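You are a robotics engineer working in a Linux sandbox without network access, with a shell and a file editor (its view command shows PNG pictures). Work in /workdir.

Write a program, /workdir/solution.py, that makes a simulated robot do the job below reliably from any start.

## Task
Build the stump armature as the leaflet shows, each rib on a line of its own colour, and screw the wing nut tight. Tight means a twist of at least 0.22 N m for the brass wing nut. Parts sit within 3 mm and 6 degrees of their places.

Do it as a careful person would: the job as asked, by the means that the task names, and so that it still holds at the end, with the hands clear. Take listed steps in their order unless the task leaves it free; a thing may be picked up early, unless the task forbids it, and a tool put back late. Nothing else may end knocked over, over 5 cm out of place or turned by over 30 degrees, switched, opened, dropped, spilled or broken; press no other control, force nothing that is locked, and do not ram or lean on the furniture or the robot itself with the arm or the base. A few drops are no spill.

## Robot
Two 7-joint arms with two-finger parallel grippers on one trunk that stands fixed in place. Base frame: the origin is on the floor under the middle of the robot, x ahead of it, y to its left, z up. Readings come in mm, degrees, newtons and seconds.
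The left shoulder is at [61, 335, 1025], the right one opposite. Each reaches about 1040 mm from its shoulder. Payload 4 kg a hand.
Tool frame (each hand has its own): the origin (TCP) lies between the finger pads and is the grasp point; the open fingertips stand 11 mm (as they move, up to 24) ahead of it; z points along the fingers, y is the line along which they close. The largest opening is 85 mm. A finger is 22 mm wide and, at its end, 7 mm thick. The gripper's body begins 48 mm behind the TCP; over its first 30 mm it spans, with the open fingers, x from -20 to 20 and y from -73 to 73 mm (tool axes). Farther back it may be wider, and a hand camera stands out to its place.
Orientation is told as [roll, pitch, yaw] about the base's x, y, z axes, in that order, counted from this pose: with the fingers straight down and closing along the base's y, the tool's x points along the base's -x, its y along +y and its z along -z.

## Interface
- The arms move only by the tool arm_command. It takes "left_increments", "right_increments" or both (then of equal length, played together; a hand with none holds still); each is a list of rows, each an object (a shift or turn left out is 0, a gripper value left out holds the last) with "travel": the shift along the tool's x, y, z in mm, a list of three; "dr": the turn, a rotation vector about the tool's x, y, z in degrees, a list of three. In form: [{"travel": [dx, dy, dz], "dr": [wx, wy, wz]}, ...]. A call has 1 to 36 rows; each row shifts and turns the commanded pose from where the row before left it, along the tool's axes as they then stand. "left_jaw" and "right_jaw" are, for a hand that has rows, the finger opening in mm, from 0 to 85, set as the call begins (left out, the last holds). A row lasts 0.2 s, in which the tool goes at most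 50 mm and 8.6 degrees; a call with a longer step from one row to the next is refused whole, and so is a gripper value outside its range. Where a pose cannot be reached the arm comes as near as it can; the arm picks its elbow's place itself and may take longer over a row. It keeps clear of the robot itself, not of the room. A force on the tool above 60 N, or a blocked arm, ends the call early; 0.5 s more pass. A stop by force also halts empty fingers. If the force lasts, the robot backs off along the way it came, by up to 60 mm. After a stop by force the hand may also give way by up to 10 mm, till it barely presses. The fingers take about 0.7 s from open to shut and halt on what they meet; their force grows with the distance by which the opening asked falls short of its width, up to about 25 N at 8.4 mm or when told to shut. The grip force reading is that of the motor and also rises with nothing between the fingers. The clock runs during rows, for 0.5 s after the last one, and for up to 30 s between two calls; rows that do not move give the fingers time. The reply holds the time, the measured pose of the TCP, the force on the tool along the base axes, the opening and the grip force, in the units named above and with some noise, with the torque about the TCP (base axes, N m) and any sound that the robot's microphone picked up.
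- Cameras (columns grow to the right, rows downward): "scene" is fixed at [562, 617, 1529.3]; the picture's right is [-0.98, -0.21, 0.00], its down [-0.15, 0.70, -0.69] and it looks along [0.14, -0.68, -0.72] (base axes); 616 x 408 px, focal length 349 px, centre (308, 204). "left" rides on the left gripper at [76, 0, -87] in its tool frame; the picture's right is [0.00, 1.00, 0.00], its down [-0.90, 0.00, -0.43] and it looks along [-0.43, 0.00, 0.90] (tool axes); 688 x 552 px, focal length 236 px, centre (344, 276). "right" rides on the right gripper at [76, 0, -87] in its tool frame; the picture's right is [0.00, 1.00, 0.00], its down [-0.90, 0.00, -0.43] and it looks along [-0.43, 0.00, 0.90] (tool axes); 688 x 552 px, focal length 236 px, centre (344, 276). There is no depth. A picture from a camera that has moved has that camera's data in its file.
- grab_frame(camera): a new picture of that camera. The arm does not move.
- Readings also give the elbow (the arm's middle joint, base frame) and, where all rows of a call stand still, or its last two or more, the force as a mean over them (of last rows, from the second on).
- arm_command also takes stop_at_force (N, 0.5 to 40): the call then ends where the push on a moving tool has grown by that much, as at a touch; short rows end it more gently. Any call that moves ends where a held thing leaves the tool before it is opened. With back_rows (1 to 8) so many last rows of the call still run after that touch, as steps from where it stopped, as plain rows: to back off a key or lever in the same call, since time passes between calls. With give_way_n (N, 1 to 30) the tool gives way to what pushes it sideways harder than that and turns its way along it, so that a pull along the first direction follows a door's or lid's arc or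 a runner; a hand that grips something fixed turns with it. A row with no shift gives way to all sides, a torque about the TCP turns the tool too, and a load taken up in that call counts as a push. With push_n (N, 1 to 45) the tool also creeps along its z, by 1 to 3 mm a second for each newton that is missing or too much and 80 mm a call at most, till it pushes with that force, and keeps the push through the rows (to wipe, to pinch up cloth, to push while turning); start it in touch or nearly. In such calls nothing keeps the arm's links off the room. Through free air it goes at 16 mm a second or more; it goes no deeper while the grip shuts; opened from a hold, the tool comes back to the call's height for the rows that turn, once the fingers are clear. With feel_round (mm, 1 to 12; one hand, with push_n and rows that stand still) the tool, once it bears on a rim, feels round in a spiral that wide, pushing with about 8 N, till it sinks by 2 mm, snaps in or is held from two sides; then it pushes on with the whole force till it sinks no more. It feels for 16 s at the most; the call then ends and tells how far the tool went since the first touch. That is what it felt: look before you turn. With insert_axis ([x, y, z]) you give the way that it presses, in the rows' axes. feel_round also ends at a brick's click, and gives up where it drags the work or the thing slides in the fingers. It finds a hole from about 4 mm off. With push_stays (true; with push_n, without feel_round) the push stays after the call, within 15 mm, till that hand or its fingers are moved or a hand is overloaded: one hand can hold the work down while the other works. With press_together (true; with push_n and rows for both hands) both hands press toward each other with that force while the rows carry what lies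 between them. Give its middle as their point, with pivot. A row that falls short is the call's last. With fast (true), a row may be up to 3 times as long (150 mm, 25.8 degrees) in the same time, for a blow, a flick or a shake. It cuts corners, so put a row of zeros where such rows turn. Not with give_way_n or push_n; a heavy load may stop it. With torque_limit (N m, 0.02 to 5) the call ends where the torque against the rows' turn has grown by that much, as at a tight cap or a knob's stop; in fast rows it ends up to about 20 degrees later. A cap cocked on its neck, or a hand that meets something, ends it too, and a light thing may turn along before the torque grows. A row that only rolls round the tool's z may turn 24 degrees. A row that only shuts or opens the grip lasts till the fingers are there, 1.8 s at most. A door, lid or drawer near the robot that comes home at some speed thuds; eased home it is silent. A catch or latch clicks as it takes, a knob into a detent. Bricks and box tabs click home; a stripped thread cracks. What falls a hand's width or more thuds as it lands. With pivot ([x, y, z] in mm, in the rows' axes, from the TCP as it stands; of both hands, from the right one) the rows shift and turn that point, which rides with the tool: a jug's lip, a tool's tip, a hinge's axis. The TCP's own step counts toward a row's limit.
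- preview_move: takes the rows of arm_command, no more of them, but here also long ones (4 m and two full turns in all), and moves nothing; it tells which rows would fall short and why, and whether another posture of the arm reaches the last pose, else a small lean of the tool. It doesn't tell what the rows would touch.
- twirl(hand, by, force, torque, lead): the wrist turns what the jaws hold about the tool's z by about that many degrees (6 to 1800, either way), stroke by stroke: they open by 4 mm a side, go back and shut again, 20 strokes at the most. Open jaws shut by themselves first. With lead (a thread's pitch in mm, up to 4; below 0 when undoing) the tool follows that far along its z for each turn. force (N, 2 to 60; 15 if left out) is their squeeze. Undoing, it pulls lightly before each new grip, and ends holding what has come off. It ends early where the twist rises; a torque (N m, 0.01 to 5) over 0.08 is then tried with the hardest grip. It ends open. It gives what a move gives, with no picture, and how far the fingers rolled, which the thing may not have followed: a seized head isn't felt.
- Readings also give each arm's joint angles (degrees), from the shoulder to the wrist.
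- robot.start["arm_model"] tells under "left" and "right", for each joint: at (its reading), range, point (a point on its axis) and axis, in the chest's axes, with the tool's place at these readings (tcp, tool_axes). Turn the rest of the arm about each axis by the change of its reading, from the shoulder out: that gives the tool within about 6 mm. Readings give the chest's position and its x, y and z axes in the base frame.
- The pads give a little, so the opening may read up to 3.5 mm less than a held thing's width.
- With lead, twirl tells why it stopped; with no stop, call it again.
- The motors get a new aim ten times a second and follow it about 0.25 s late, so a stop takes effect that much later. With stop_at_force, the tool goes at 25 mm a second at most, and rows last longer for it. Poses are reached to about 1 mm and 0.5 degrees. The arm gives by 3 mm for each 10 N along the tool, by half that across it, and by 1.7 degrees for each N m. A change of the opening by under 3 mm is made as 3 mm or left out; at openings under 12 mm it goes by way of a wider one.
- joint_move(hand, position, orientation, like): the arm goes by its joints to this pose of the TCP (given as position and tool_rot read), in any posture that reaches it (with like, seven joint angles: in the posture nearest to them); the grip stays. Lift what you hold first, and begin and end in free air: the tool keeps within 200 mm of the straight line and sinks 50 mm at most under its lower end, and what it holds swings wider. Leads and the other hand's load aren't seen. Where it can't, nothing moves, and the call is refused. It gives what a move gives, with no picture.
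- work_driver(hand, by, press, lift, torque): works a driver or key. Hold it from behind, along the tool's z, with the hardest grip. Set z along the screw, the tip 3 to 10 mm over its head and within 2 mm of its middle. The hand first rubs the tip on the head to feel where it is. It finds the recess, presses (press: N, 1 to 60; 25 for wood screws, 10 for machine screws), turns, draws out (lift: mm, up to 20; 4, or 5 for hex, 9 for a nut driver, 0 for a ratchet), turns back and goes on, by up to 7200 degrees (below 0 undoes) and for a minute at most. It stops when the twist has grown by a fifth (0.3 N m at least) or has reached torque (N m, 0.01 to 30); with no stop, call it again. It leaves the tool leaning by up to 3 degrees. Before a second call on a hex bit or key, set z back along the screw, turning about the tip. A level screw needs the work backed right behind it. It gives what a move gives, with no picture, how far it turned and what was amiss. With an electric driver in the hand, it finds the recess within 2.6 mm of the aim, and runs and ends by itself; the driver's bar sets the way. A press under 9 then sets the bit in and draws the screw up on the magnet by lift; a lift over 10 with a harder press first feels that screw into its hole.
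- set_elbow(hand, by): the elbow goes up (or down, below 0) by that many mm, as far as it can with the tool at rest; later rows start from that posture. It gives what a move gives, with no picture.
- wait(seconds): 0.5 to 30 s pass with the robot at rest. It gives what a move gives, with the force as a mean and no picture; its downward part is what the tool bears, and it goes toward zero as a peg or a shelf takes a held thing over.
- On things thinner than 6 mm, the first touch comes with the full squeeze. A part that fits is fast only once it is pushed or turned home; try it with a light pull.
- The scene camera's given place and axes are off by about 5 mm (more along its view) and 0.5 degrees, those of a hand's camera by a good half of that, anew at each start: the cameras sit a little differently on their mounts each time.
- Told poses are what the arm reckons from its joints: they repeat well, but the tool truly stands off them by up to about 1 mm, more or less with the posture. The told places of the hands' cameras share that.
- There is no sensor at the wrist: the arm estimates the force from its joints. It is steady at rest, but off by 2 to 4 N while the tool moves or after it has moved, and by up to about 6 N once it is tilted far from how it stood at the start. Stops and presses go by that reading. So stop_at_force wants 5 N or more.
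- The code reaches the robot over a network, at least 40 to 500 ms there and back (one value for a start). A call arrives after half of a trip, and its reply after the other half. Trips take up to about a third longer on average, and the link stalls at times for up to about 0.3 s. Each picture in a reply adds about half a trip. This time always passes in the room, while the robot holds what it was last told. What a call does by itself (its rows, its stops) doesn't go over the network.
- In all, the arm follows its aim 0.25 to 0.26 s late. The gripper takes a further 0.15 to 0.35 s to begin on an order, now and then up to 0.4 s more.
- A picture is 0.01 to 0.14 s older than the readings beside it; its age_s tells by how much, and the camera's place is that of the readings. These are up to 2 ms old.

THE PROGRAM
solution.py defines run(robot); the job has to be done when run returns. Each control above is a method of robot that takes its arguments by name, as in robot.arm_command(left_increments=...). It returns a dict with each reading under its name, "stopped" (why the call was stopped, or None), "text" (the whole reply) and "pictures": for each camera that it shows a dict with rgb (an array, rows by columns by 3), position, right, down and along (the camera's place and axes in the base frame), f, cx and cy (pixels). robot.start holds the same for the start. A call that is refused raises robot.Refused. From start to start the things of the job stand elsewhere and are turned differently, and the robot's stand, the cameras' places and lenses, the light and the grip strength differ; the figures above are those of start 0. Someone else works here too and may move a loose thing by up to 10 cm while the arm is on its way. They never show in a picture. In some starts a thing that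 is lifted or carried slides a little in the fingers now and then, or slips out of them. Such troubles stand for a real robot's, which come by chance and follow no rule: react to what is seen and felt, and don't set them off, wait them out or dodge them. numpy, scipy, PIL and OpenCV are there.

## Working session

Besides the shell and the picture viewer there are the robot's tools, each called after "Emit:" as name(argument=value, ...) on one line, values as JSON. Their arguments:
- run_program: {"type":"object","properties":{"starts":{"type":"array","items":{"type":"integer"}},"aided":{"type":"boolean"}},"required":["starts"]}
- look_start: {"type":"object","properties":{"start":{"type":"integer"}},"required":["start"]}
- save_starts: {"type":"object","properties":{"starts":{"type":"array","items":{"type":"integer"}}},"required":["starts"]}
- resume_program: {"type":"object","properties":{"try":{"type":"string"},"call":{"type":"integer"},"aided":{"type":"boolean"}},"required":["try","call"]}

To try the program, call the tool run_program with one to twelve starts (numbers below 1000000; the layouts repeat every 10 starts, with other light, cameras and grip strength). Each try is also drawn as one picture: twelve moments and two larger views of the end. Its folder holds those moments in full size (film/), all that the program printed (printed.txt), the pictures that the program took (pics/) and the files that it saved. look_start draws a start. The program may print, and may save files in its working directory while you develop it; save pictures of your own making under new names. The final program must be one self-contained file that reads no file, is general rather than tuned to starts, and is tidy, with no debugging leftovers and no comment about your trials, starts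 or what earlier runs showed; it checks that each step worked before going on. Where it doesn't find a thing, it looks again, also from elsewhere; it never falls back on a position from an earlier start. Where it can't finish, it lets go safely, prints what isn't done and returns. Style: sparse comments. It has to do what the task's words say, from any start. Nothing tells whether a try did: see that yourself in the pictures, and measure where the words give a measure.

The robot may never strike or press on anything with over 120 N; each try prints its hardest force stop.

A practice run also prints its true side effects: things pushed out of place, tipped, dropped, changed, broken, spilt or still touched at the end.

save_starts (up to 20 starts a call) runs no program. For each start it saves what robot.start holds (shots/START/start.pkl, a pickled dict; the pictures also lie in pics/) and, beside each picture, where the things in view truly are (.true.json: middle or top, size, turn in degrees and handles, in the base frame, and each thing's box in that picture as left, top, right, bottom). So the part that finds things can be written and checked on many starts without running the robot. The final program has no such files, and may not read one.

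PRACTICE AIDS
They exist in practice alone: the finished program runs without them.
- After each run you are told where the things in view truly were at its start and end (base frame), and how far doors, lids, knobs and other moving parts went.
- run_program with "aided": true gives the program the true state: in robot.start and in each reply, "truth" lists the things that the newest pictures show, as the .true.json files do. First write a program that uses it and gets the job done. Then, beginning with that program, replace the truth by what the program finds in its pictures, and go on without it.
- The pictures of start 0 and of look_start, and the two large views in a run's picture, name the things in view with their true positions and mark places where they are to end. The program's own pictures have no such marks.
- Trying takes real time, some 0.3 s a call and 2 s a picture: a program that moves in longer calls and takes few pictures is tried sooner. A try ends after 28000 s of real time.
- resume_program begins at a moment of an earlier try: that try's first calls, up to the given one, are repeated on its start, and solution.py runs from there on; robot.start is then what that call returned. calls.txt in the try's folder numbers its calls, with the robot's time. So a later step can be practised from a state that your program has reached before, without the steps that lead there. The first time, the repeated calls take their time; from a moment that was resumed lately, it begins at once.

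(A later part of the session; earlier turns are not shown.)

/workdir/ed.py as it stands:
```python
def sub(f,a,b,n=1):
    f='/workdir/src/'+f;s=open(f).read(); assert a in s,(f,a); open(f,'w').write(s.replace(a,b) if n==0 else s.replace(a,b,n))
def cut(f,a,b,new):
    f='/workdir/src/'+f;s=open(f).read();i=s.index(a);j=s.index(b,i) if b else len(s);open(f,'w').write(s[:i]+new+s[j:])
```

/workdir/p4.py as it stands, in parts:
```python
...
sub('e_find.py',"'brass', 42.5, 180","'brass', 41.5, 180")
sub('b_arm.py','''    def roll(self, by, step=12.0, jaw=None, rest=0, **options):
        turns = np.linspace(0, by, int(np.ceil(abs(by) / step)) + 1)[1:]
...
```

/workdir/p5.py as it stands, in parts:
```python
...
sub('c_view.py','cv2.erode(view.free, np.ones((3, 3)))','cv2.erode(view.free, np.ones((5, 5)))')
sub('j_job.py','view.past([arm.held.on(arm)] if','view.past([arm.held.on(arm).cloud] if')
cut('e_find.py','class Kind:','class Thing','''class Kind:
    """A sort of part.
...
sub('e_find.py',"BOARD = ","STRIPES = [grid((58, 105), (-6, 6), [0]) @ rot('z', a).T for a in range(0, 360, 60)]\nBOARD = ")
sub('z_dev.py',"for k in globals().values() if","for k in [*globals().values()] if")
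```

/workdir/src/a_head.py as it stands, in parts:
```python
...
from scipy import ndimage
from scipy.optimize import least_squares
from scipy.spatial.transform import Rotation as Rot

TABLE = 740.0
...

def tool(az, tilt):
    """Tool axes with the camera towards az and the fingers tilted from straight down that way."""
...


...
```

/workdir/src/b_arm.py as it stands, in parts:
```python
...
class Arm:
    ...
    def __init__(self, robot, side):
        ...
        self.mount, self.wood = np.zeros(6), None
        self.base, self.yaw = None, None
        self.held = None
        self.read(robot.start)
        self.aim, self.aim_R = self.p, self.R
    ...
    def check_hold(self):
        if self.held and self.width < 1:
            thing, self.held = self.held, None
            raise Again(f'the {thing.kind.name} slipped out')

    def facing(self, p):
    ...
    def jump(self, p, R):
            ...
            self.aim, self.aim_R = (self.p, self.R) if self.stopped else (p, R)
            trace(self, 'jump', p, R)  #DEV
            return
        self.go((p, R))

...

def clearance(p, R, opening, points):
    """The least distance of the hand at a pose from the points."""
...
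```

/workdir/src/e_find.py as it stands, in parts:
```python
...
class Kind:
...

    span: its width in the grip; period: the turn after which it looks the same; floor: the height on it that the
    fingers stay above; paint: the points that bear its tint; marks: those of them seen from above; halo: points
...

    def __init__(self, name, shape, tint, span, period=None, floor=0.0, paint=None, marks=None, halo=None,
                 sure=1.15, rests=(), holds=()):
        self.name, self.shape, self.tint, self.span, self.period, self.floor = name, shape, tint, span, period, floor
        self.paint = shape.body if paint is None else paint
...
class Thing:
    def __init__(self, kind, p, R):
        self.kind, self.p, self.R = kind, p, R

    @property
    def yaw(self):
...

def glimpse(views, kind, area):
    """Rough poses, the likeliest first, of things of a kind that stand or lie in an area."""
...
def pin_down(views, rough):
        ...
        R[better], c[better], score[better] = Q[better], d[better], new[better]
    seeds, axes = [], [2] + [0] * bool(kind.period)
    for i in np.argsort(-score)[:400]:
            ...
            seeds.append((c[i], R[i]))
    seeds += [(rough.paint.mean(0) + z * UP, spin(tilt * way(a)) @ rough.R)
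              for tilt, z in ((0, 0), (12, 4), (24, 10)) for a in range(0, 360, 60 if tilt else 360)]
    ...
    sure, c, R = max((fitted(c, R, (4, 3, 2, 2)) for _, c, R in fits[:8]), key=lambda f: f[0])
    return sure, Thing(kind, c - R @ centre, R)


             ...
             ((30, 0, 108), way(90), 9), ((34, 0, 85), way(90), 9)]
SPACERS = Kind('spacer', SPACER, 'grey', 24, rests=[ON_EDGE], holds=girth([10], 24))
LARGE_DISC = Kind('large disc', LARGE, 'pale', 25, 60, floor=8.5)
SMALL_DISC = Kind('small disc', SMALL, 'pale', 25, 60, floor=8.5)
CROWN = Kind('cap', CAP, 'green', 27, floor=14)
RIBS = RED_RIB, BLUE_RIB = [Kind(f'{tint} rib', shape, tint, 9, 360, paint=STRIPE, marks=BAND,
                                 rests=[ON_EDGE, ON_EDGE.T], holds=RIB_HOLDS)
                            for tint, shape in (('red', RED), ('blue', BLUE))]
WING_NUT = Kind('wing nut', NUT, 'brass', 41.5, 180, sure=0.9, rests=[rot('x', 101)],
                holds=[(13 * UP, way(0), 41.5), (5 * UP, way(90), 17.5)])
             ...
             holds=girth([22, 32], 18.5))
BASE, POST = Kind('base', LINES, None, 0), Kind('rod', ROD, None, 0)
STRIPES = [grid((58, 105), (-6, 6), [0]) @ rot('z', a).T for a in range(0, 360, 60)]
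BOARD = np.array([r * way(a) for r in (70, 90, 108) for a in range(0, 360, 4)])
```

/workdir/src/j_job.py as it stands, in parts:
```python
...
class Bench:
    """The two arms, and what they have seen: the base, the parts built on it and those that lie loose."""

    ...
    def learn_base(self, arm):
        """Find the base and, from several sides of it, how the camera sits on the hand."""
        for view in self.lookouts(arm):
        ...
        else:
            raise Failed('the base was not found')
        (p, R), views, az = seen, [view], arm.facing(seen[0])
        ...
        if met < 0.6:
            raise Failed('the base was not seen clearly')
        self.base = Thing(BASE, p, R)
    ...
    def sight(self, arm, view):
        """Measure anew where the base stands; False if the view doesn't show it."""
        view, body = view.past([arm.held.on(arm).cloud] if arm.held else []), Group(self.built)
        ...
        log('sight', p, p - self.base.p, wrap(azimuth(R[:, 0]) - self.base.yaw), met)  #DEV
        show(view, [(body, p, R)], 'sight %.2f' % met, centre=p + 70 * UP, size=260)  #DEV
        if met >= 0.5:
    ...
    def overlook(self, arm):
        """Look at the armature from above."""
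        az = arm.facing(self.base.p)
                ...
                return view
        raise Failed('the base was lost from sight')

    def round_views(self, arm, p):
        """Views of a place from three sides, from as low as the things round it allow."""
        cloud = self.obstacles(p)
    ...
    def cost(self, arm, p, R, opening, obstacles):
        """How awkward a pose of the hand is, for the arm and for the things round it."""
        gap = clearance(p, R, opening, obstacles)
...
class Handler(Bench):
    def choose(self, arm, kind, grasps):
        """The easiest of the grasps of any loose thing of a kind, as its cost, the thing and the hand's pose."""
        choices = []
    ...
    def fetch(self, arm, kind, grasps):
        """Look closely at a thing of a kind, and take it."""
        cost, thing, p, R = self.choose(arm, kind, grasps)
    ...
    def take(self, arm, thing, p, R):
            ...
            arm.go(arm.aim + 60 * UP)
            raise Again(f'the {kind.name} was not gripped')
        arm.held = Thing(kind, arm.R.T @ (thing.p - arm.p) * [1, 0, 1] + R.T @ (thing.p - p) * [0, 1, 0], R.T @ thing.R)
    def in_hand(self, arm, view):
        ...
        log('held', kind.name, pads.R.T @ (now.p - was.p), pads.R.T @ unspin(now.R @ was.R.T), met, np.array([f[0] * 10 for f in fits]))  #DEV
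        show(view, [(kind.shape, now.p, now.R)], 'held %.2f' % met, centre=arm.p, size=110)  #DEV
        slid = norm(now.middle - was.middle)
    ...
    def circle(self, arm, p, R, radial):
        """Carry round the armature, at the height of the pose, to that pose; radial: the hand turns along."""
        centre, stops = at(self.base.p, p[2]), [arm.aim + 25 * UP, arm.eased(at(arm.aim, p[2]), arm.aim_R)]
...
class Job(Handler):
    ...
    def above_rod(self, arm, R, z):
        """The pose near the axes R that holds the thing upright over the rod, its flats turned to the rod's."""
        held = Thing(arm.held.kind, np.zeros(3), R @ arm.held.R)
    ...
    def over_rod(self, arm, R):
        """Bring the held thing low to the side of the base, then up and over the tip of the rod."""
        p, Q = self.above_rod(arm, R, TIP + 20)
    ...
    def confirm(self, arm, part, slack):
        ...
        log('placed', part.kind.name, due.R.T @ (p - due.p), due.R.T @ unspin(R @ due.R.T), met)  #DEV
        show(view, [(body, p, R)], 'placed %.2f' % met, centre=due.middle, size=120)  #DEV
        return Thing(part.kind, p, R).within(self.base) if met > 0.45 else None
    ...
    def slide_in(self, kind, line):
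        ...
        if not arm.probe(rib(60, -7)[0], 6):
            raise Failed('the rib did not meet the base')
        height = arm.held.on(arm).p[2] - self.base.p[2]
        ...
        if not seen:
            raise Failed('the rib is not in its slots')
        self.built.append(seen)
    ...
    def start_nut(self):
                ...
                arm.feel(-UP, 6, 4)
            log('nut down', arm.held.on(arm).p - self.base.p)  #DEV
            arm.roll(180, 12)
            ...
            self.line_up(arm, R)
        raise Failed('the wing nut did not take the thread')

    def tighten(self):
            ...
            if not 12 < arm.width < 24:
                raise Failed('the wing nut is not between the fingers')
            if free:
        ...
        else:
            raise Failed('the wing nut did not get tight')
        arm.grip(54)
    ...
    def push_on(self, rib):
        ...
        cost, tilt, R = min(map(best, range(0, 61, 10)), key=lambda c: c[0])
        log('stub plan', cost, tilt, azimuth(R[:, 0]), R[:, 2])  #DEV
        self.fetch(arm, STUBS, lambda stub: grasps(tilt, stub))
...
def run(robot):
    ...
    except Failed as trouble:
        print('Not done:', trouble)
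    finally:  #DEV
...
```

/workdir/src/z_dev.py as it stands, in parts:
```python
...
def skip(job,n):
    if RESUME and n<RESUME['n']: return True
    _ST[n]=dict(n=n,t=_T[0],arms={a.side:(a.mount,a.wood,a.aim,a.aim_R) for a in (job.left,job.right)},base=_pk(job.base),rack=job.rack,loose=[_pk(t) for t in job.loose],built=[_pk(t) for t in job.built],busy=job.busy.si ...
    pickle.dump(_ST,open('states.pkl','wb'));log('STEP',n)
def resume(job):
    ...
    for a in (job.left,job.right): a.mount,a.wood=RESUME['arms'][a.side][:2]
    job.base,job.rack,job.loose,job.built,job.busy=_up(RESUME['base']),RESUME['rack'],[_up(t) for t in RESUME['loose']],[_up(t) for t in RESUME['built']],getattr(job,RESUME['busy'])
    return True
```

View /workdir/v/a.jpg

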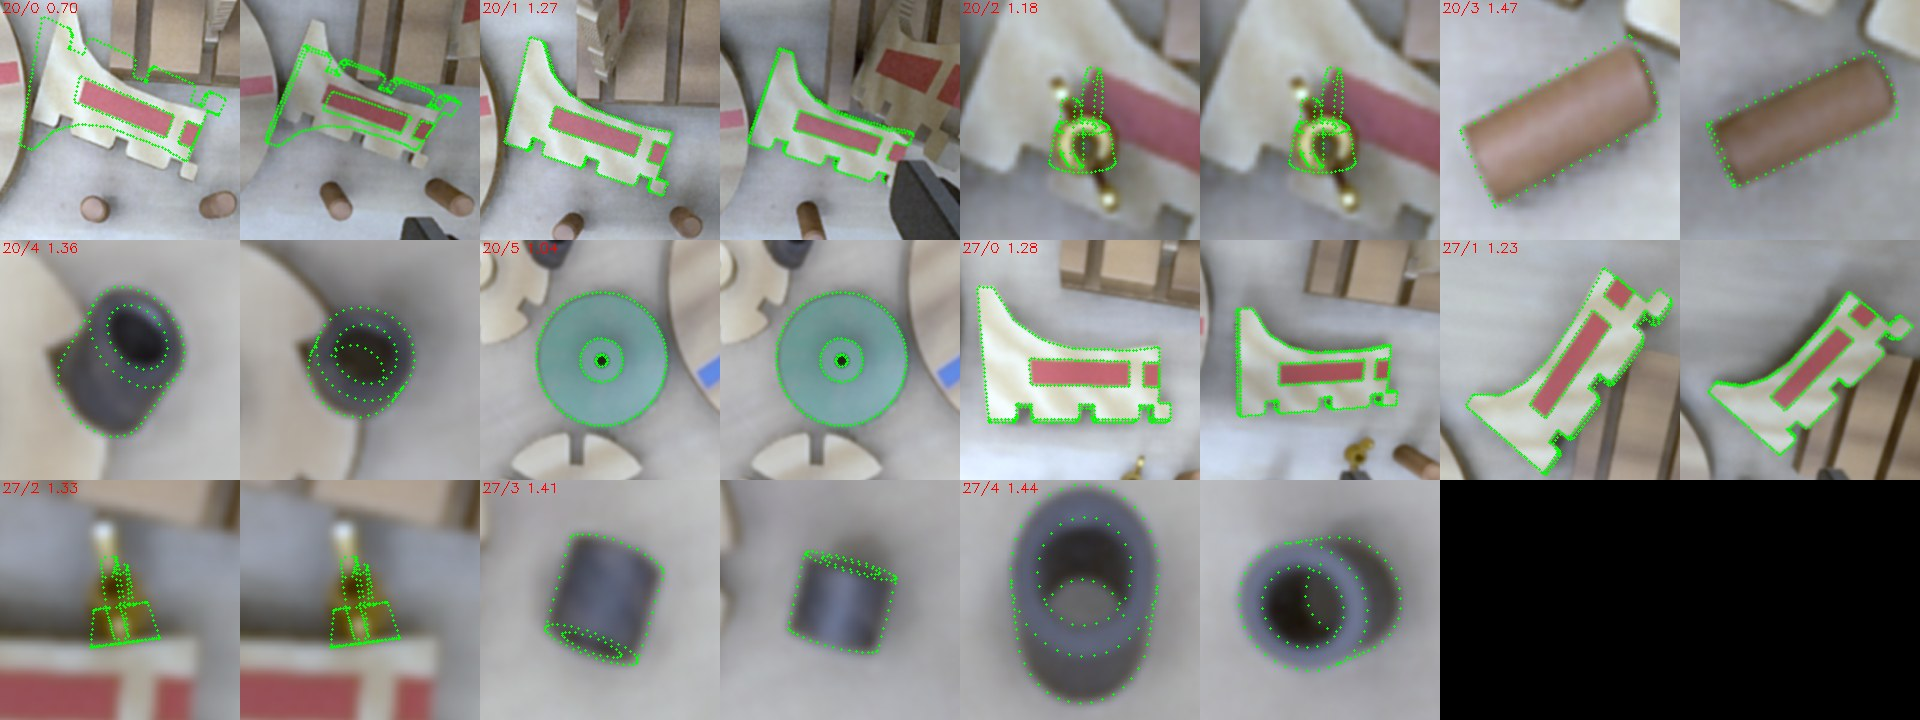

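```bash
cd /workdir; cat > p6.py <<'EOF'
from ed import *
sub('a_head.py','from scipy.optimize import least_squares\n','from scipy.spatial import cKDTree\n')
sub('a_head.py','''def tool(''','''def pointing(axis):
    """Axes with z along this one and x level."""
    x = unit(np.cross(UP, axis) + [1e-6, 0, 0])
    return np.array([x, np.cross(axis, x), axis]).T


def tool(''')
# arms
sub('b_arm.py','''        self.base, self.yaw = None, None
        self.held = None
''','''        self.held = self.lost = None
''')
sub('b_arm.py','''            thing, self.held = self.held, None
            raise Again(f'the {thing.kind.name} slipped out')
''','''            self.lose(self.held.on(self), 'slipped out')

    def lose(self, thing, how):
        self.held, self.lost = None, thing
        raise Again(f'the {thing.kind.name} {how}')
''')
sub('b_arm.py','''            trace(self, 'jump', p, R)  #DEV
            return
''','''            trace(self, 'jump', p, R)  #DEV
            return self.check_hold()
''')
cut('b_arm.py','def clearance','','''def hand_boxes(opening):
    tip, y = tip_reach(opening), opening / 2
    return np.array([(-11, 11, y, y + 7, tip - 9, tip), (-11, 11, y, y + 11, tip - 36, tip - 9),
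                     (-20, 20, y - 6, y + 13, -80, tip - 37), (-14, 14, y, y + 33, -80, tip - 43),
                     (-38, 38, 0, 45, -130, -72), (-52, 86, 0, 20, -126, -82), (-46, 46, 0, 46, -330, -126)])


def clearance(p, R, opening, points):
    """The least distance of the hand at a pose from the points."""
    boxes, q = hand_boxes(opening), (points - p) @ R
    q[:, 1] = abs(q[:, 1])
    outside = np.maximum(0, np.maximum(boxes[:, None, ::2] - q, q - boxes[:, None, 1::2]))
    return float(np.sqrt((outside ** 2).sum(2).min(initial=1e4)))


def headroom(p, R, opening):
    """The heights of the fingertips and of the rest of the hand over the table."""
    ends = hand_boxes(opening).reshape(-1, 3, 2) * np.array([R[2, 0], -abs(R[2, 1]), R[2, 2]])[:, None]
    heights = p[2] - TABLE + ends.min(2).sum(1)
    return heights[:2].min(), heights[2:].min()

''')
# finding
sub('e_find.py','''    span: its width''','''    count: how many there are; span: its width''')
sub('e_find.py','''name, shape, tint, span, period=None, floor=0.0, paint=None, marks=None, halo=None,
                 sure=1.15, rests=(), holds=()):
''','''name, count, shape, tint, span, period=None, floor=0.0, paint=None, marks=None, halo=None,
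                 sure=1.15, rests=(), holds=()):
        self.count = count
''')
for a,n in (("'spacer'",3),("'large disc'",1),("'small disc'",2),("'cap'",1),("f'{tint} rib'",3),("'wing nut'",1),("'stub'",3),("'base'",1),("'rod'",1)):
    sub('e_find.py','Kind(%s,'%a,'Kind(%s, %d,'%(a,n))
sub('e_find.py',"ROD, None, 0","ROD, 'grey', 0")
sub('e_find.py',"for r in (70, 90, 108) for a in range(0, 360, 4)","for r in range(48, 109, 6) for a in range(0, 360, 3)")
sub('e_find.py',"BOARD = ","SLOT = grid(range(-14, 96, 6), range(-24, 25, 6), [19])\nBOARD = ")
sub('e_find.py','''        self.kind, self.p, self.R = kind, p, R
''','''        self.kind, self.p, self.R = kind, p, R
        self.stray = False
''')
cut('e_find.py',"    seeds, axes = [], [2]","    seeds += [(rough","""    ranked, seeds = np.argsort(-score)[:400], []
    for i in ranked:
        if len(seeds) < 20 and all(R[i][:, 2] @ Q[:, 2] < 0.95 for _, Q in seeds):
            seeds.append((c[i], R[i]))
    if (kind.period or 0) > 60:
        seeds = [(p, Q @ rot('x', flip) @ rot('z', roll)) for p, Q in seeds[:720 // kind.period]
                 for flip in (0, 180) for roll in range(0, kind.period, 30)] + seeds
""")
sub('e_find.py','''    return sure, Thing(kind, c - R @ centre, R)
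''','''    return sure, tidied(views, Thing(kind, c - R @ centre, R))


def bore_up(views, stub):
    """Whether the bored end of a stub shows where its top was taken to be."""
    votes, rim, bore = 0.0, *(np.pad(ring(r, 8), ((0, 0), (0, 1))) @ stub.R.T for r in (6.8, 1.2))
    for view, (z, sign) in product(views, ((45, 1), (0, -1))):
        end = stub.p + z * stub.R[:, 2]
        square = sign * stub.R[:, 2] @ unit(view.C - end)
        if square > 0.2 and view.sees(end):
            shade = np.median(lookup(view.light, view.project(end + rim))) - lookup(view.light, view.project(end + bore)).min()
            log('bore', sign, square, shade)  #DEV
            votes += sign * square * (shade - 0.2)
    return votes > 0


def tidied(views, thing):
    """The same pose with the right end of the thing as its top, and quite upright if it stands on something."""
    kind, R = thing.kind, thing.R
    if kind is SPACERS and thing.lean > 90 or kind is STUBS and bore_up(views, thing):
        R = R @ rot('x', 180)
    if not kind.period:
        R = pointing(R[:, 2])
    thing = Thing(kind, thing.middle - R @ kind.shape.middle, R)
    z = min((TABLE, RACK, DECK) if kind in RIBS else (TABLE, DECK), key=lambda z: abs(z - thing.p[2]))
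    if thing.lean < (2 if kind in RIBS else 6) and abs(thing.p[2] - z) < 3:
        return Thing(kind, at(thing.p, z), rot('z', thing.yaw))
    return thing
''')
sub('e_find.py','def glimpse(views, kind, area):','def glimpse(views, kind, area):')
EOF
python3 p6.py; cat > src/j_job.py.new <<'EOF'

# ---------------------------------------------------------------- what is where

class Bench:
    """The two arms, and what they have seen: the base, the parts built on it and those that lie loose."""

    LOOKOUTS = {'left': [(620, 220, 10), (780, 240, 35), (620, 40, 25)],
                'right': [(560, -340, 10), (680, -410, 20), (620, -150, 25)]}
    AREAS = {'left': (505, 1000, -20, 470), 'right': (505, 900, -620, -200)}
    TOURS = {'left': [(620, 130), (790, 130), (620, 330), (790, 330), (780, -90), (570, -90)],
             'right': [(600, -300), (780, -300), (570, -90), (780, -90), (600, -500), (780, -500), (660, 70)]}
    KINDS = {'left': (SPACERS, LARGE_DISC, SMALL_DISC, CROWN), 'right': (WING_NUT, STUBS, *RIBS)}

    def __init__(self, robot):
        self.robot = robot
        self.left, self.right = Arm(robot, 'left'), Arm(robot, 'right')
        self.base, self.slots, self.loose = None, [], []
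        self.built = [Thing(kind, np.zeros(3), np.eye(3)) for kind in (BASE, POST)]

    def park(self, arm):
        p, R = np.array([500.0, 380 * arm.sign, 1060]), tool(0, 10)
        if arm.aim[2] < 1040:
            arm.go(arm.eased(at(arm.aim, 1060), arm.aim_R))
        if self.base and norm(at(arm.aim - self.base.p, 0)) < 250:
            arm.go((arm.aim + p) / 2)
        arm.jump(p, R)

    def lookouts(self, arm):
        for x, y, tilt in self.LOOKOUTS[arm.side]:
            arm.travel(np.array([x, y, 1000.0]), tool(0, tilt), jaw=85)
            yield arm.look()

    def round_views(self, arm, p):
        """Views of a place from three sides, from as low as the things round it allow."""
        cloud, az, views = self.obstacles(p), arm.facing(p), []
        z = cloud[np.linalg.norm(at(p, 0) - cloud * [1, 1, 0], axis=1) < 240, 2].max(initial=max(p[2], TABLE + 70)) + 45
        for turn, reach in ((180, 100), (-70 * arm.sign, 85), (70 * arm.sign, 85)):
            eye = at(p, z) + reach * way(az + turn) - 45 * way(az)
            arm.travel(*arm.eased(eye, tool(az, 12)), z if views else 1000, jaw=85)
            views.append(arm.look())
        return views

    def learn_base(self, arm):
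        """Find the base and, from several sides of it, how the camera sits on the hand."""
        for view in self.lookouts(arm):
            if seen := spot_base(view):
                break
        else:
            raise Failed('the base was not found')
        (p, R), views, az = seen, [view], arm.facing(seen[0])
        for turn, tilt, back in ((-40 * arm.sign, 35, 70), (0, 25, 110), (40 * arm.sign, 45, 60)):
            arm.travel(at(p, 990) - back * way(az + turn), tool(az + turn, tilt))
            views.append(arm.look())
        p, R, _ = fit(LINES, views, at(p, DECK), R, [30, 30, 0, 0, 0, 30], (8, 5, 3, 2), arm=arm)
        p, R, met = fit(LINES, views, p, R, [30, 30, 2, 0, 0, 30], (8, 6, 4, 3, 2, 2), arm=arm, pads=True)
        if met < 0.6:
            raise Again('the base was not seen clearly')
        self.base = Thing(BASE, p, R)
        log('base', p, self.base.yaw, met, arm.mount)  #DEV
        self.note(arm, view, self.KINDS[arm.side])

    def sight(self, arm, view):
        """Measure anew where the base stands; False if the view doesn't show it."""
        view, body = view.past([arm.held.on(arm).cloud] if arm.held else []), Group(self.built)

        def fitted(p, yaw):
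            return fit(body, [view], at(p, DECK), rot('z', yaw), [12, 12, 1.5, 0, 0, 10], (6, 4, 3, 2, 2))

        fits, yaw = [fitted(self.base.p, self.base.yaw)], self.base.yaw
        if fits[0][2] < 0.7:
            fits += [fitted(fits[0][0], yaw + turn) for turn in (-21, -14, -7, 7, 14, 21)]
            if seen := spot_base(view):
                fits.append(fitted(seen[0], yaw + wrap(azimuth(seen[1][:, 0]) - yaw, 120)))
        p, R, met = max(fits, key=lambda f: f[2])
        log('sight', p, p - self.base.p, wrap(azimuth(R[:, 0]) - self.base.yaw), met)  #DEV
        show(view, [(body, p, R)], 'sight %.2f' % met, centre=p + 70 * UP, size=260)  #DEV
        if met > 0.55:
            self.base = Thing(BASE, p, R)
        return met > 0.55

    def overlook(self, arm):
        """Look at the armature from above."""
        az = arm.facing(self.base.p)
        tilt = 55 if arm is self.left else 25
        for turn, back, z in ((0, 57, 985), (-25 * arm.sign, 130, 1030), (25 * arm.sign, 100, 1030)):
            z += 60 * bool(arm.held)
            arm.travel(at(self.base.p, z) - back * way(az + turn), tool(az + turn, tilt), z, jaw=None if arm.held else 70)
            view = arm.look()
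            if self.sight(arm, view):
                return view
        raise Failed('the base was lost from sight')

    def measure(self, view, part, slack):
        """Where a part of the armature is seen to be, in the frame of the base; None if it isn't there."""
        due, others = part.on(self.base), [t for t in self.built if t is not part]
        body = Group([t.within(part) for t in [part] + others], shown=[0])
        p, R, met = fit(body, [view], due.p, due.R, slack, (5, 3, 2, 2), due.R)
        log('placed', part.kind.name, due.R.T @ (p - due.p), due.R.T @ unspin(R @ due.R.T), met)  #DEV
        show(view, [(body, p, R)], 'placed %.2f' % met, centre=due.middle, size=120)  #DEV
        return Thing(part.kind, p, R).within(self.base) if met > 0.5 else None

    def note(self, arm, view, kinds):
        """Add the things of these kinds that stand in a view to the list of loose things."""
        area = self.AREAS[arm.side]
        seen = [thing for kind in kinds if kind not in RIBS for thing in spot(view, kind, area, TABLE)]
        if set(kinds) & set(RIBS):
            ribs = spot_rack(view, area)
            seen += ribs
            self.slots += [rib for rib in ribs if all(norm(rib.p - slot.p) > 10 for slot in self.slots)]
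        self.loose = seen + [old for old in self.loose if all(norm(old.middle - new.middle) > 15 for new in seen)]

    def hunt(self, arm, kind, lost):
        """Search for a thing that may lie any way, first where it was lost."""
        known = [t for t in self.loose + [t.on(self.base) for t in self.built] if t.kind.tint == kind.tint]
        blanks = [t.paint for t in known] + [self.base.p + P @ self.base.R.T for P in STRIPES if kind in RIBS]

        def best(place, guesses, search):
            self.views = self.round_views(arm, place)
            views = [view.past(blanks) for view in self.views]
            x0, *rest = around(place, 170)
            guesses = guesses + (glimpse(views, kind, (max(x0, 495), *rest)) if search else [])
            finds = [pin_down(views, guess) for guess in guesses]
            for sure, t in finds: log('pinned', kind.name, t.middle, t.lean, sure); show(views[0], [(kind.shape, t.p, t.R)], 'hunt %.2f' % sure)  #DEV
            return max((f for f in finds if all(norm(f[1].middle - t.middle) > 12 for t in known)),
                       key=lambda f: f[0], default=(0, None))

        finds = []
        places = [lost.middle] * bool(lost) + [at(p, TABLE) for p in self.TOURS[arm.side]] if lost else \
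            [at(p, TABLE) for p in self.TOURS[arm.side]]
        for n, place in enumerate(places):
            sure, thing = best(at(place, TABLE), [lost] if lost and n == 0 else [], True)
            if sure > 0.75 and (sure < 1.2 or norm(at(thing.middle - place, 0)) > 50):
                sure, thing = best(thing.middle, [thing], False)
            finds.append((sure, thing))
            if sure > 1.15:
                break
        sure, thing = max(finds, key=lambda f: f[0])
        if sure < 0.9:
            raise Failed(f'a {kind.name} is missing')
        thing.stray = True
        return thing

    def find(self, arm, kind):
        """All the things of a kind that are still to be built in."""
        due = kind.count - sum(t.kind is kind for t in self.built)
        lost, arm.lost = arm.lost, None
        views = iter(()) if lost else self.lookouts(arm)
        while len(things := [t for t in self.loose if t.kind is kind]) < due:
            if view := next(views, None):
                self.note(arm, view, [kind])
            else:
                self.loose.append(self.hunt(arm, kind, lost))
        return things

    def obstacles(self, near, but=None, reach=280):
        things = [t for t in self.loose if t is not but] + [t.on(self.base) for t in self.built[1:]]
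        cloud = np.concatenate([t.cloud for t in things] + [self.base.p + BOARD]
                               + [slot.p + SLOT @ slot.R.T for slot in self.slots])
        return cloud[np.linalg.norm((cloud - near)[:, :2], axis=1) < reach]

    def cost(self, arm, p, R, opening, obstacles):
        """How awkward a pose of the hand is, for the arm and for the things round it."""
        tips, body = headroom(p, R, opening)
        gap = min(clearance(p, R, opening, obstacles), body - 2)
        return arm.strain(p, R) + max(0, 12 - gap) ** 2 / 16 + 100 * (min(gap, tips) < 1)


# ---------------------------------------------------------------- taking and carrying

class Handler(Bench):
    def standing(self, arm, kind):
        """The things of a kind that are still to be built in, with any that lies set on its foot."""
        for _ in range(6):
            things = self.find(arm, kind)
            fallen = [t for t in things if t.lean > 20 and kind.holds]
            if not fallen:
                return things
            self.stand_up(arm, fallen[0])
        raise Failed(f'a {kind.name} could not be stood up')

    def choose(self, arm, kind, grasps):
        """The easiest of the grasps of any loose thing of a kind, as its cost, the thing and the hand's pose."""
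        choices = []
        for thing in self.standing(arm, kind):
            obstacles = self.obstacles(thing.p, thing)
            for p, R in grasps(thing):
                off = abs(wrap(azimuth(R[:, 0]) - arm.facing(p)))
                cost = self.cost(arm, p, R, kind.span + 13, obstacles) + off / 60 + norm(p - self.base.p) / 15
                choices.append((cost - 50 * thing.stray, thing, p, R))
        return min(choices, key=lambda c: c[0])

    def hover(self, arm, p, R, opening):
        """Come down from above to a pose, in a posture that suits it."""
        above = arm.eased(at(p, max(p[2], 915 if arm is self.left else 975)), R)
        arm.travel(*above, 985, jaw=opening)
        if norm(at(p - self.base.p, 0)) > 190:
            arm.jump(*above)
        elif norm(arm.p - above[0]) > 6 or norm(unspin(arm.R @ above[1].T)) > 5:
            arm.go(above := arm.eased(at(p, 1050), R))
            arm.jump(*above)
        arm.go((p, R))

    def fetch(self, arm, kind, grasps):
        """Look closely at a thing of a kind, and take it."""
        cost, thing, p, R = self.choose(arm, kind, grasps)
        log('fetch', kind.name, thing.p, azimuth(R[:, 0]), cost)  #DEV
        self.hover(arm, p + 38 * UP - 22 * R[:, 2], R, max(50, kind.span + 13))
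        self.loose.remove(thing)
        if thing.lean < 1:
            view = arm.look()
            seen = spot(view, kind, around(thing.p, 10), thing.p[2], [thing.yaw] if kind in RIBS else None)
            if not seen:
                arm.lose(thing, 'is not where it was')
            thing = tidied([view], seen[0]) if kind is STUBS else seen[0]
            show(view, [(kind.shape, thing.p, thing.R)], 'pre')  #DEV
            if thing.lean > 90:
                self.loose.append(thing)
                raise Again('a stub stands on its head')
        self.take(arm, thing, *min(grasps(thing), key=lambda g: norm(unspin(g[1] @ R.T))), kind.span)

    def take(self, arm, thing, p, R, span):
        up, opening = unit(UP - R[:, 1] * R[2, 1]), span + 13
        above = p + 30 * up
        arm.go(*[(at(above, arm.aim[2]), R)] * (norm(at(above - arm.aim, 0)) > 24), (above, R), jaw=opening)
        if not arm.go(p, stop_at_force=8) and norm(arm.p - p) < 3:
            arm.go(arm.p + up)
        reached = norm(arm.p - p) < 4.5
        if reached:
            arm.grip(0)
        if not reached or abs(arm.width - span) > 4.5:
            arm.grip(opening)
            arm.go(arm.aim + 50 * up)
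            arm.lose(thing, 'was not gripped')
        arm.held = Thing(thing.kind, arm.R.T @ (thing.p - arm.p) * [1, 0, 1] + R.T @ (thing.p - p) * [0, 1, 0], R.T @ thing.R)

    def in_hand(self, arm, view):
        """See how the held thing sits in the fingers now."""
        kind, was = arm.held.kind, arm.held.on(arm)
        pads = Thing(None, arm.p + 12 * arm.R[:, 2], rot('z', azimuth(arm.R[:, 1]) - 90))
        body, fits = Group([was.within(pads)]), []
        for drop in (0, 6, 12, 18):
            p, R, met = fit(body, [view], pads.p - drop * UP, pads.R, [1.5, 1, 20, 2, 10, 2], (6, 4, 3, 2, 2), pads.R)
            now = was.within(pads).on(Thing(None, p, R))
            tint = lookup(view.tints[kind.tint], view.project(now.p + kind.marks @ now.R.T)).mean()
            fits.append((met + 0.5 * tint + 0.05 * (drop == 0), met, now))
        _, met, now = max(fits, key=lambda f: f[0])
        log('held', kind.name, pads.R.T @ (now.p - was.p), pads.R.T @ unspin(now.R @ was.R.T), met, [int(f[0] * 100) for f in fits])  #DEV
        show(view, [(kind.shape, now.p, now.R)], 'held %.2f' % met, centre=arm.p, size=110)  #DEV
        if met > 0.5 and (kind not in RIBS or norm(now.middle - was.middle) > 4):
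            arm.held = now.within(arm)

    def crossing(self, arm, p, R, lowest=0.0):
        """The two ends of a level way to over a pose, no higher than the things between ask."""
        obstacles = self.obstacles((arm.aim + p) / 2, reach=450)
        tree, load = cKDTree(obstacles), arm.held.cloud

        def room(q, Q):
            cloud = q + load @ Q.T
            return min(clearance(q, Q, arm.width, obstacles), *headroom(q, Q, arm.width),
                       tree.query(cloud)[0].min(), cloud[:, 2].min() - TABLE)

        for z in np.arange(0, 250, 25) + max(arm.aim[2] + 55, lowest):
            ends = arm.eased(at(arm.aim, z), arm.aim_R), arm.eased(at(p, z), R)
            if all(room(*pose) > 12 for pose in arm.between(*ends[0], *ends[1], 20, 10)):
                break
        return ends

    def circle(self, arm, p, R, radial):
        """Carry round the armature, at the height of the pose, to that pose; radial: the hand turns along."""
        centre, stops = at(self.base.p, p[2]), [arm.aim + 25 * UP, arm.eased(at(arm.aim, p[2]), arm.aim_R)]
        first, last = (arm.bearing(azimuth(q - centre), centre) for q in (arm.aim, p))
        ribs = [t.on(self.base).yaw for t in self.built if t.kind in RIBS]
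        for a in np.linspace(first, last, int(abs(last - first) / 8) + 2)[:-1]:
            passing = min([abs(wrap(a - yaw)) for yaw in ribs] + [90])
            radius = max(norm(p - centre), np.interp(passing, [16, 45], [138, 100]) if radial else 140)
            stops.append(arm.eased(centre + radius * way(a), rot('z', (a - last) * radial) @ R))
        arm.go(*stops, arm.eased(p, R), turn=8.4)

    def holds(self, arm, thing):
        """The ways to grip a thing as it lies, each as its cost, the hand's pose and the width between the pads."""
        obstacles, body, found = self.obstacles(thing.middle, thing), thing.cloud, []
        for (point, across, span), side, tilt in product(thing.kind.holds, (1, -1), range(-60, 61, 15)):
            y, tip = side * thing.R @ across, tip_reach(span)
            up = unit(UP - y * y[2])
            R = np.array([np.cross(up, y), y, -up]).T @ rot('y', tilt)
            options = []
            for lift in np.arange(0, 14, 1.5):
                p = thing.p + thing.R @ point - (tip - 10) * R[:, 2] + lift * up
                x, _, z = lift * up @ -R
                if abs(y[2]) < 0.6 and abs(x) < 10.5 and z < 9.5 and headroom(p, R, span)[0] > 1.5:
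                    if clearance(p, R, span + 13, body) > 1:
                        cost = self.cost(arm, p, R, span + 13, obstacles) + arm.strain(*arm.eased(p + 60 * UP, R)) / 2
                        options.append((cost + lift / 1.5 + 10 * abs(y[2]), p, R, span))
            found += sorted(options, key=lambda o: o[0])[:1]
        return sorted(found, key=lambda o: o[0])

    def free_place(self, arm, near):
        """A bare part of the table, well within reach."""
        tree = cKDTree(self.obstacles(near, reach=1e4)[:, :2])
        arm.travel(np.array([520.0, 370 * arm.sign, 1000]), tool(0, 20), jaw=85)
        view = arm.look()
        patch, busy = grid(range(-55, 56, 4), range(-40, 41, 4), [0]), view.steep.max(0)

        def cost(p):
            clutter = np.mean(lookup(np.maximum(busy, 1 - view.free), view.project(p + patch), 1.0) > 0.5)
            return 200 * clutter + max(0, 110 - tree.query(p[:2])[0]) / 4 + norm(p - near) / 60

        return min(grid(range(575, 636, 20), arm.sign * np.arange(200, 561, 20), [TABLE]), key=cost)

    def settings(self, arm, held, place, span):
        """The ways to set a held thing down at a place, on its foot or else on its side, with their costs."""
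        kind, az, obstacles = held.kind, arm.facing(place), self.obstacles(place)
        turns = [(abs(a) / 30 * (kind in RIBS), rot('z', az + a))
                 for a in (range(-90, 91, 15) if kind in RIBS else range(0, 360, 15))]
        turns += [(60, rot('z', az + a) @ rest @ rot('z', roll)) for rest in kind.rests for a in (0, 180)
                  for roll in range(0, 360, kind.period or 30)]
        for penalty, R in turns:
            low = (kind.shape.points @ R.T)[:, 2].min()
            goal, Q = Thing(kind, at(place - R @ kind.shape.middle, TABLE - low), R), R @ held.R.T
            p = goal.p - Q @ held.p
            if Q[2, 2] < 0.1 and abs(Q[2, 1]) < 0.1:
                yield penalty + self.cost(arm, p, Q, span + 13, obstacles) + 3 * Q[2, 2], goal, p, Q

    def stand_up(self, arm, thing):
        """Take a thing that has fallen over and set it on its foot, or at least so that this can be done next."""
        self.loose.remove(thing)
        place, plans = self.free_place(arm, thing.middle), []
        for cost, p, R, span in self.holds(arm, thing)[:30]:
            for more, goal, q, Q in self.settings(arm, thing.within(Thing(None, p, R)), place, span):
                turn = arm.bearing(azimuth(Q[:, 1]) + 90, q) - arm.bearing(azimuth(R[:, 1]) + 90, p)
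                plans.append((cost + more + abs(turn) / 60, p, R, span, goal))
        cost, p, R, span, goal = min(plans, key=lambda plan: plan[0], default=(1e3, *[None] * 4))
        if cost > 250:
            raise Failed(f'the fallen {thing.kind.name} is out of reach')
        log('stand up', thing.kind.name, thing.middle, thing.lean, 'cost', cost, p, R[:, 2], R[:, 0], 'to', goal.p, goal.yaw, goal.lean)  #DEV
        self.hover(arm, p + 45 * UP, R, span + 13)
        self.take(arm, thing, p, R, span)
        self.set_down(arm, goal)

    def set_down(self, arm, goal):
        p, R = arm.holding(goal)
        arm.go(*self.crossing(arm, p, R, p[2] + 40), (p + 40 * UP, R))
        if norm(arm.p - p - 40 * UP) > 6 or norm(unspin(arm.R @ R.T)) > 5:
            arm.go(above := arm.eased(p + 120 * UP, R))
            arm.jump(*above)
            arm.go((p + 40 * UP, R))
        self.in_hand(arm, arm.look())
        p, R = arm.holding(goal)
        arm.settle(p + 12 * UP, R)
        arm.probe(p - 5 * UP, 5, 17)
        log('down', arm.held.on(arm).p - goal.p)  #DEV
        arm.grip(min(85, arm.width + 18))
        arm.go(arm.aim + 4 * UP - 35 * arm.aim_R[:, 2], arm.aim + 70 * UP - 50 * arm.aim_R[:, 2])
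        goal.stray = True
        self.loose.append(goal)


# ---------------------------------------------------------------- the steps

class Job(Handler):
    LEAN = 55

    def hub_grasps(self, thing):
        for az in range(30, 390, 60) if thing.kind.period else range(0, 360, 10):
            for tilt in (self.LEAN, 40)[:1 + thing.stray]:
                R = thing.R @ tool(az, tilt)
                if abs(wrap(azimuth(R[:, 0]) - self.left.facing(thing.p))) < 95 + 40 * thing.stray:
                    yield thing.p + thing.R @ ((thing.kind.floor + 24) * UP - 12 * way(az)), R

    def above_rod(self, arm, R, z):
        """The pose near the axes R that holds the thing upright over the rod, its flats turned to the rod's."""
        held = R @ arm.held.R
        held = spin(np.cross(held[:, 2], UP) * 57.3) @ held
        turn = wrap(self.base.yaw - azimuth(held[:, 0]), 60) if arm.held.kind.period == 60 else 0
        return arm.holding(Thing(arm.held.kind, at(self.base.p, z), rot('z', azimuth(held[:, 0]) + turn)))

    def over_rod(self, arm, R):
        """Bring the held thing low to the side of the base, then up and over the tip of the rod."""
        p, Q = self.above_rod(arm, R, TIP + 20)
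        aside = p + [0, 160 * arm.sign, 0]
        arm.go(*self.crossing(arm, aside, Q), (aside, Q))
        self.line_up(arm, R)

    def line_up(self, arm, R):
        view = arm.look()
        self.in_hand(arm, view)
        if not self.sight(arm, view):
            self.overlook(arm)
        arm.go(self.above_rod(arm, R, TIP + 20))
        self.in_hand(arm, arm.look())
        arm.settle(*self.above_rod(arm, R, TIP + 5))

    def stack(self, kind, level):
        arm, part = self.left, Thing(kind, level * UP, np.eye(3))
        if not (arm.lost and norm(at(arm.lost.p - self.base.p, 0)) < 15):
            self.fetch(arm, kind, self.hub_grasps)
            self.thread_on(arm, level)
        arm.grip(kind.span + 20)
        arm.go(arm.aim + 6 * UP, arm.aim + 14 * UP - 45 * way(azimuth(arm.R[:, 0])))
        seen = self.measure(self.overlook(arm), part, [2, 2, 0, 0, 0, 10 * bool(kind.period)])
        if not seen:
            arm.lose(Thing(kind, self.base.p + [0, 20, 145], self.base.R), 'is not down on the rod')
        arm.lost = None
        self.built.append(Thing(kind, part.p, seen.R))

    def thread_on(self, arm, level):
        R = tool(arm.facing(self.base.p), self.LEAN)
        self.over_rod(arm, R)
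        for n in range(7):
            arm.probe(arm.aim - (arm.held.on(arm).p[2] - DECK - level + 8) * UP, 12, 16)
            short = arm.held.on(arm).p[2] - DECK - level
            log('seat', short, arm.held.on(arm).p - self.base.p)  #DEV
            if 2.5 < short < 20:
                self.in_hand(arm, arm.look())
                short = arm.held.on(arm).p[2] - DECK - level
            if short < 2.5:
                return
            if n % 3 < 2:
                arm.feel(-UP, 12, 5)
            else:
                arm.go(arm.aim + (TIP + 20 - arm.held.on(arm).p[2]) * UP)
                self.line_up(arm, R)
        raise Failed(f'the {arm.held.kind.name} did not go down the rod')

    def rib_grasps(self, rib):
        yield rib.p + rib.R @ [38, 0, 111], rib.R @ tool(0, 12)

    def slide_in(self, kind, line):
        arm = self.right
        line += np.mean([wrap(t.yaw, 60) for t in self.built if t.kind.period == 60] or [0])

        def rib(r, z, lead=0.0):
            return arm.holding(Thing(kind, r * way(line) + z * UP, rot('z', line) @ rot('y', lead)).on(self.base))

        def radius(thing):
            return thing.p @ way(line)

        self.fetch(arm, kind, self.rib_grasps)
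        self.circle(arm, *rib(62, 46), radial=True)
        for lift in (0.8, 1.4, 0.2, 0.8):
            view = arm.look()
            self.in_hand(arm, view)
            self.sight(arm, view) if lift != 0.8 else None
            arm.go(rib(60, 14))
            if not arm.probe(rib(60, -10)[0], 6, 16):
                raise Failed('the rib did not meet the base')
            height = arm.held.on(arm).p[2] - self.base.p[2]
            arm.settle(*rib(56, height + lift, 0.4))
            arm.probe(rib(21, height + lift, 0.4)[0], 7, 16)
            log('deck', height, 'in', arm.held.on(arm).within(self.base).p @ rot('z', line))  #DEV
            if radius(arm.held.on(arm).within(self.base)) < 28:
                break
            arm.go(rib(62, height + lift), rib(62, 30))
        else:
            raise Failed('a rib did not go into its slots')
        part = Thing(kind, 24 * way(line), rot('z', line))
        for tries in range(3, -1, -1):
            arm.grip(22)
            arm.go(arm.aim + 50 * UP)
            seen = self.measure(self.overlook(arm), part, [8, 3, 0, 1, 3, 3])
            if not seen:
                arm.lose(part.on(self.base), 'is not in its slots')
            if radius(seen) < 26 or not tries:
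                return self.built.append(seen)
            p, R = next(self.rib_grasps(seen.on(self.base)))
            arm.travel(p + 45 * UP, R, 975, jaw=22)
            self.take(arm, seen.on(self.base), p, R, kind.span)
            arm.probe(rib(21, 0.5)[0], 8)

    def nut_grasps(self, nut):
        for az in (-90, 90):
            yield nut.p + 25 * nut.R[:, 2], nut.R @ tool(az, 0)

    def start_nut(self):
        arm = self.right
        self.fetch(arm, WING_NUT, self.nut_grasps)
        R = tool(arm.facing(self.base.p) + 100, 0)
        self.over_rod(arm, R)
        for _ in range(4):
            arm.probe(arm.aim - 18 * UP, 5, 18)
            if arm.held.on(arm).p[2] > TIP - 1.2:
                arm.feel(-UP, 6, 4)
            log('nut down', arm.held.on(arm).p - self.base.p)  #DEV
            arm.roll(180, 12)
            low = arm.p[2]
            if arm.probe(arm.aim + 10 * UP, 6) and arm.p[2] < low + 3:
                return arm.grip(56)
            arm.go(arm.aim + 20 * UP, self.above_rod(arm, R, TIP + 20))
            self.line_up(arm, R)
        raise Failed('the wing nut did not take the thread')

    def tighten(self):
        """Half turns with the hub between the fingers, which bear on the wings; small steps once it is seated."""
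        arm, idle, seated = self.right, [], False
        first, yaw = arm.facing(self.base.p) + 100, self.base.yaw

        def turned():
            return (first - azimuth(arm.aim_R[:, 0]) + 60) % 360 - 60

        arm.go((at(self.base.p, TIP + 23), tool(azimuth(arm.R[:, 0]) + 90, 0)))
        for _ in range(45):
            if seated:
                twist = np.mean([arm.roll(3, 1.5, rest=2) and arm.twist for _ in range(4)]) - np.median(idle or [0])
                self.sight(arm, arm.look())
                log('twist', twist, np.median(idle or [0]), wrap(self.base.yaw - yaw))  #DEV
                if twist > 0.35 or twist > 0.25 and wrap(yaw - self.base.yaw) > 4:
                    break
                seated = twist > 0.1
            else:
                seated = not arm.roll(max(10, 180 - turned()), 9, jaw=0, torque_limit=0.3)
                idle += [arm.twist] * (not seated)
            if not 12 < arm.width < 30:
                raise Failed('the wing nut is not between the fingers')
            if turned() > (215 if seated else 170):
                arm.roll(-186, 22, jaw=54, sink=0.6 * (arm.aim[2] > TIP + 16))
                if seated:
                    arm.roll(6, 3, jaw=0)
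        else:
            raise Failed('the wing nut did not get tight')
        arm.grip(54)
        nut = Thing(WING_NUT, 154.5 * UP, rot('z', azimuth(arm.R[:, 0]) + 28 - self.base.yaw))
        if not (seen := self.measure(arm.look(), nut, [1, 1, 6, 0, 0, 20])) or seen.p[2] > 156.5:
            print('The wing nut is tight, but was not seen down on the cap.')
        arm.go(arm.aim + 30 * UP)
        self.built.append(seen or nut)
        view = self.overlook(arm)
        self.built = [t.kind in RIBS and self.measure(view, t, [2, 4, 0, 1, 1, 4]) or t for t in self.built]

    def push_on(self, n):
        arm, rib = self.right, [t for t in self.built if t.kind is BLUE_RIB][n]

        def seat():
            return Thing(STUBS, PIN_FOOT, PIN_AXES).on(rib.on(self.base))

        def grasps(tilt, stub):
            for turn in range(0, 360, 15):
                R = stub.R @ tool(turn, tilt)
                yield stub.p + 32 * stub.R[:, 2] - 10 * R[:, 2], R

        def best(tilt):
            cost, R = min(((self.cost(arm, p, R, 30, obstacles) + arm.strain(p + 30 * axis, R), R)
                           for p, R in grasps(tilt, seat())), key=lambda c: c[0])
            return cost + self.choose(arm, STUBS, lambda stub: grasps(tilt, stub))[0], tilt, R

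        def stub(out):
            turned = R @ arm.held.R
            return arm.holding(Thing(STUBS, seat().p + out * axis, spin(np.cross(turned[:, 2], axis) * 57.3) @ turned))

        def short():
            log('stub in', arm.held.on(arm).within(seat()).p)  #DEV
            return (arm.held.on(arm).p - seat().p) @ axis

        axis, obstacles = seat().R[:, 2], self.obstacles(seat().p)
        cost, tilt, R = min(map(best, range(0, 61, 10)), key=lambda c: c[0])
        log('stub plan', cost, tilt, azimuth(R[:, 0]), R[:, 2])  #DEV
        self.fetch(arm, STUBS, lambda stub: grasps(tilt, stub))
        self.circle(arm, *stub(48), radial=False)
        for _ in range(4):
            view = arm.look()
            self.in_hand(arm, view)
            self.sight(arm, view)
            arm.settle(*stub(25))
            arm.probe(stub(-6)[0], 8, 31)
            if short() > 14:
                arm.feel(-axis, 10, 4)
            if 1.5 < short() < 14:
                arm.probe(arm.aim - (short() + 6) * axis, 16, 20)
            if short() < 3.5:
                break
            arm.go(arm.aim + (48 - short()) * axis)
        else:
            raise Failed('a stub did not go onto its pin')
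        arm.grip(32)
        arm.go(arm.aim - 40 * arm.aim_R[:, 2])
        seen = self.measure(self.overlook(arm), seat().within(self.base), [3, 3, 10, 3, 3, 0])
        if not seen:
            arm.lose(seat(), 'is not on its pin')
        self.built.append(seen)

    def steps(self):
        for arm in (self.right, self.left):
            yield arm, self.learn_base, arm
        for level, disc in ((0, LARGE_DISC), (44, SMALL_DISC), (88, SMALL_DISC)):
            yield self.left, self.stack, SPACERS, level
            yield self.left, self.stack, disc, level + 20
        side = self.right.bearing(-70, self.base.p)
        for kind, first in zip(RIBS, (0, 60)):
            for line in sorted(range(first, 360, 120),
                               key=lambda a: -abs(self.right.bearing(self.base.yaw + a, self.base.p) - side)):
                yield self.right, self.slide_in, kind, line
        yield self.left, self.stack, CROWN, 124
        yield self.right, self.start_nut
        yield self.right, self.tighten
        for n in range(3):
            yield self.right, self.push_on, n

    def attempt(self, step, *args):
        for _ in range(8):
            try:
                return step(*args)
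            except Again as trouble:
                log('AGAIN', trouble)  #DEV
                print(f'Trying again: {trouble}.')
        raise Failed('a step kept going wrong')

    def build(self):
        self.busy = self.right
        if not resume(self):  #DEV
            self.park(self.left)
            self.park(self.right)
        for n, (arm, step, *args) in enumerate(self.steps()):
            if skip(self, n): continue  #DEV
            if arm is not self.busy:
                self.park(self.busy)
                self.busy = arm
                if step != self.learn_base:
                    self.overlook(arm)
            self.attempt(step, *args)
        self.park(self.busy)


def run(robot):
    try:
        Job(robot).build()
    except (ValueError, TypeError, AttributeError, IndexError, KeyError, NameError):  #DEV
        import traceback; traceback.print_exc(file=_LOG); print('BUG')  #DEV
    except Failed as trouble:
        print('Not done:', trouble)
    finally:  #DEV
        dump()  #DEV
EOF
mv src/j_job.py.new src/j_job.py
python3 - <<'EOF'
from ed import *
sub('z_dev.py',"base=_pk(job.base),rack=job.rack,","base=job.base and _pk(job.base),slots=[_pk(t) for t in job.slots],")
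sub('z_dev.py',"job.base,job.rack,job.loose","job.base,job.slots,job.loose")
sub('z_dev.py',"RESUME['rack']","[_up(t) for t in RESUME.get('slots',[])]")
sub('j_job.py',"""[lost.middle] * bool(lost) + [at(p, TABLE) for p in self.TOURS[arm.side]] if lost else \\
            [at(p, TABLE) for p in self.TOURS[arm.side]]""","""[at(p, TABLE) for p in ([lost.middle] if lost else []) + self.TOURS[arm.side]]""")
sub('j_job.py',"best(at(place, TABLE), [lost]","best(place, [lost]")
sub('j_job.py',"""            self.views = self.round_views(arm, place)
            views = [view.past(blanks) for view in self.views]
""","""            views = [view.past(blanks) for view in self.round_views(arm, place)]
""")
EOF
./mk.sh; time OMP_NUM_THREADS=1 python3 t20.py 018_start20 018_start27 | grep -v '^ *g.*-> 0\.[0-6]'
```

```text
1519 solution.py
018_start20 0 red rib 3+8s truth [([683.0, -295.0, 744.0], 90)]
     g [ 686. -270.  806.] -> 1.37 [ 680.4 -295.5  743.8] lean 90
018_start20 1 red rib 4+8s truth [([744.0, -312.0, 827.0], 0)]
     g [ 742. -316.  806.] -> 0.96 [ 740.1 -316.9  826.3] lean 0
     g [ 727. -303.  828.] -> 1.27 [ 680.5 -295.5  743.8] lean 89
018_start20 2 wing nut 2+1s truth []
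     g [ 666. -262.  751.] -> 1.18 [ 673.3 -259.1  758.1] lean 75
018_start20 3 stub 4+2s truth [([619.0, -280.0, 749.0], 90)]
     g [ 617. -281.  749.] -> 1.47 [ 616.5 -280.   748.7] lean 95
     g [ 698. -456.  771.] -> 1.08 [ 700.7 -458.5  763.4] lean 96
018_start20 4 spacer 3+2s truth [([772.0, 39.0, 754.0], 148)]
     g [766.  41. 774.] -> 1.36 [773.9  39.2 754.5] lean 31
     g [ 674. -148.  752.] -> 0.75 [ 673.8 -119.9  770.2] lean 89
018_start20 5 cap 0+1s truth []
     g [695.  42. 754.] -> 0.99 [696.9  41.5 747.1] lean 3
     g [719.  26. 754.] -> 1.04 [696.9  41.5 747.8] lean 3
018_start27 0 red rib 3+4s truth [([642.0, -294.0, 754.0], 99)]
     g [ 639. -299.  744.] -> 1.28 [ 641.3 -292.9  755. ] lean 99
018_start27 1 red rib 5+8s truth [([786.0, -262.0, 761.0], 83)]
     g [ 791. -273.  744.] -> 1.23 [ 785.  -261.1  761.8] lean 83
     g [ 787. -260.  766.] -> 1.23 [ 785.  -261.1  761.8] lean 83
018_start27 2 wing nut 2+1s truth []
     g [ 665. -317.  747.] -> 1.33 [ 662.6 -321.5  760.7] lean 98
018_start27 3 spacer 4+3s truth [([760.0, 39.0, 751.0], 90)]
     g [756.  36. 752.] -> 1.40 [758.6  37.1 749.5] lean 89
     g [ 657. -130.  752.] -> 0.71 [ 652.5 -106.2  763.3] lean 89
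018_start27 4 spacer 4+2s truth [([698.0, 176.0, 750.0], 0)]
     g [758.  37. 752.] -> 1.31 [758.6  36.5 750.3] lean 89
     g [697. 175. 750.] -> 1.44 [697.1 174.6 750. ] lean 0
real	0m40.412s
user	1m14.242s
sys	0m0.699s
```

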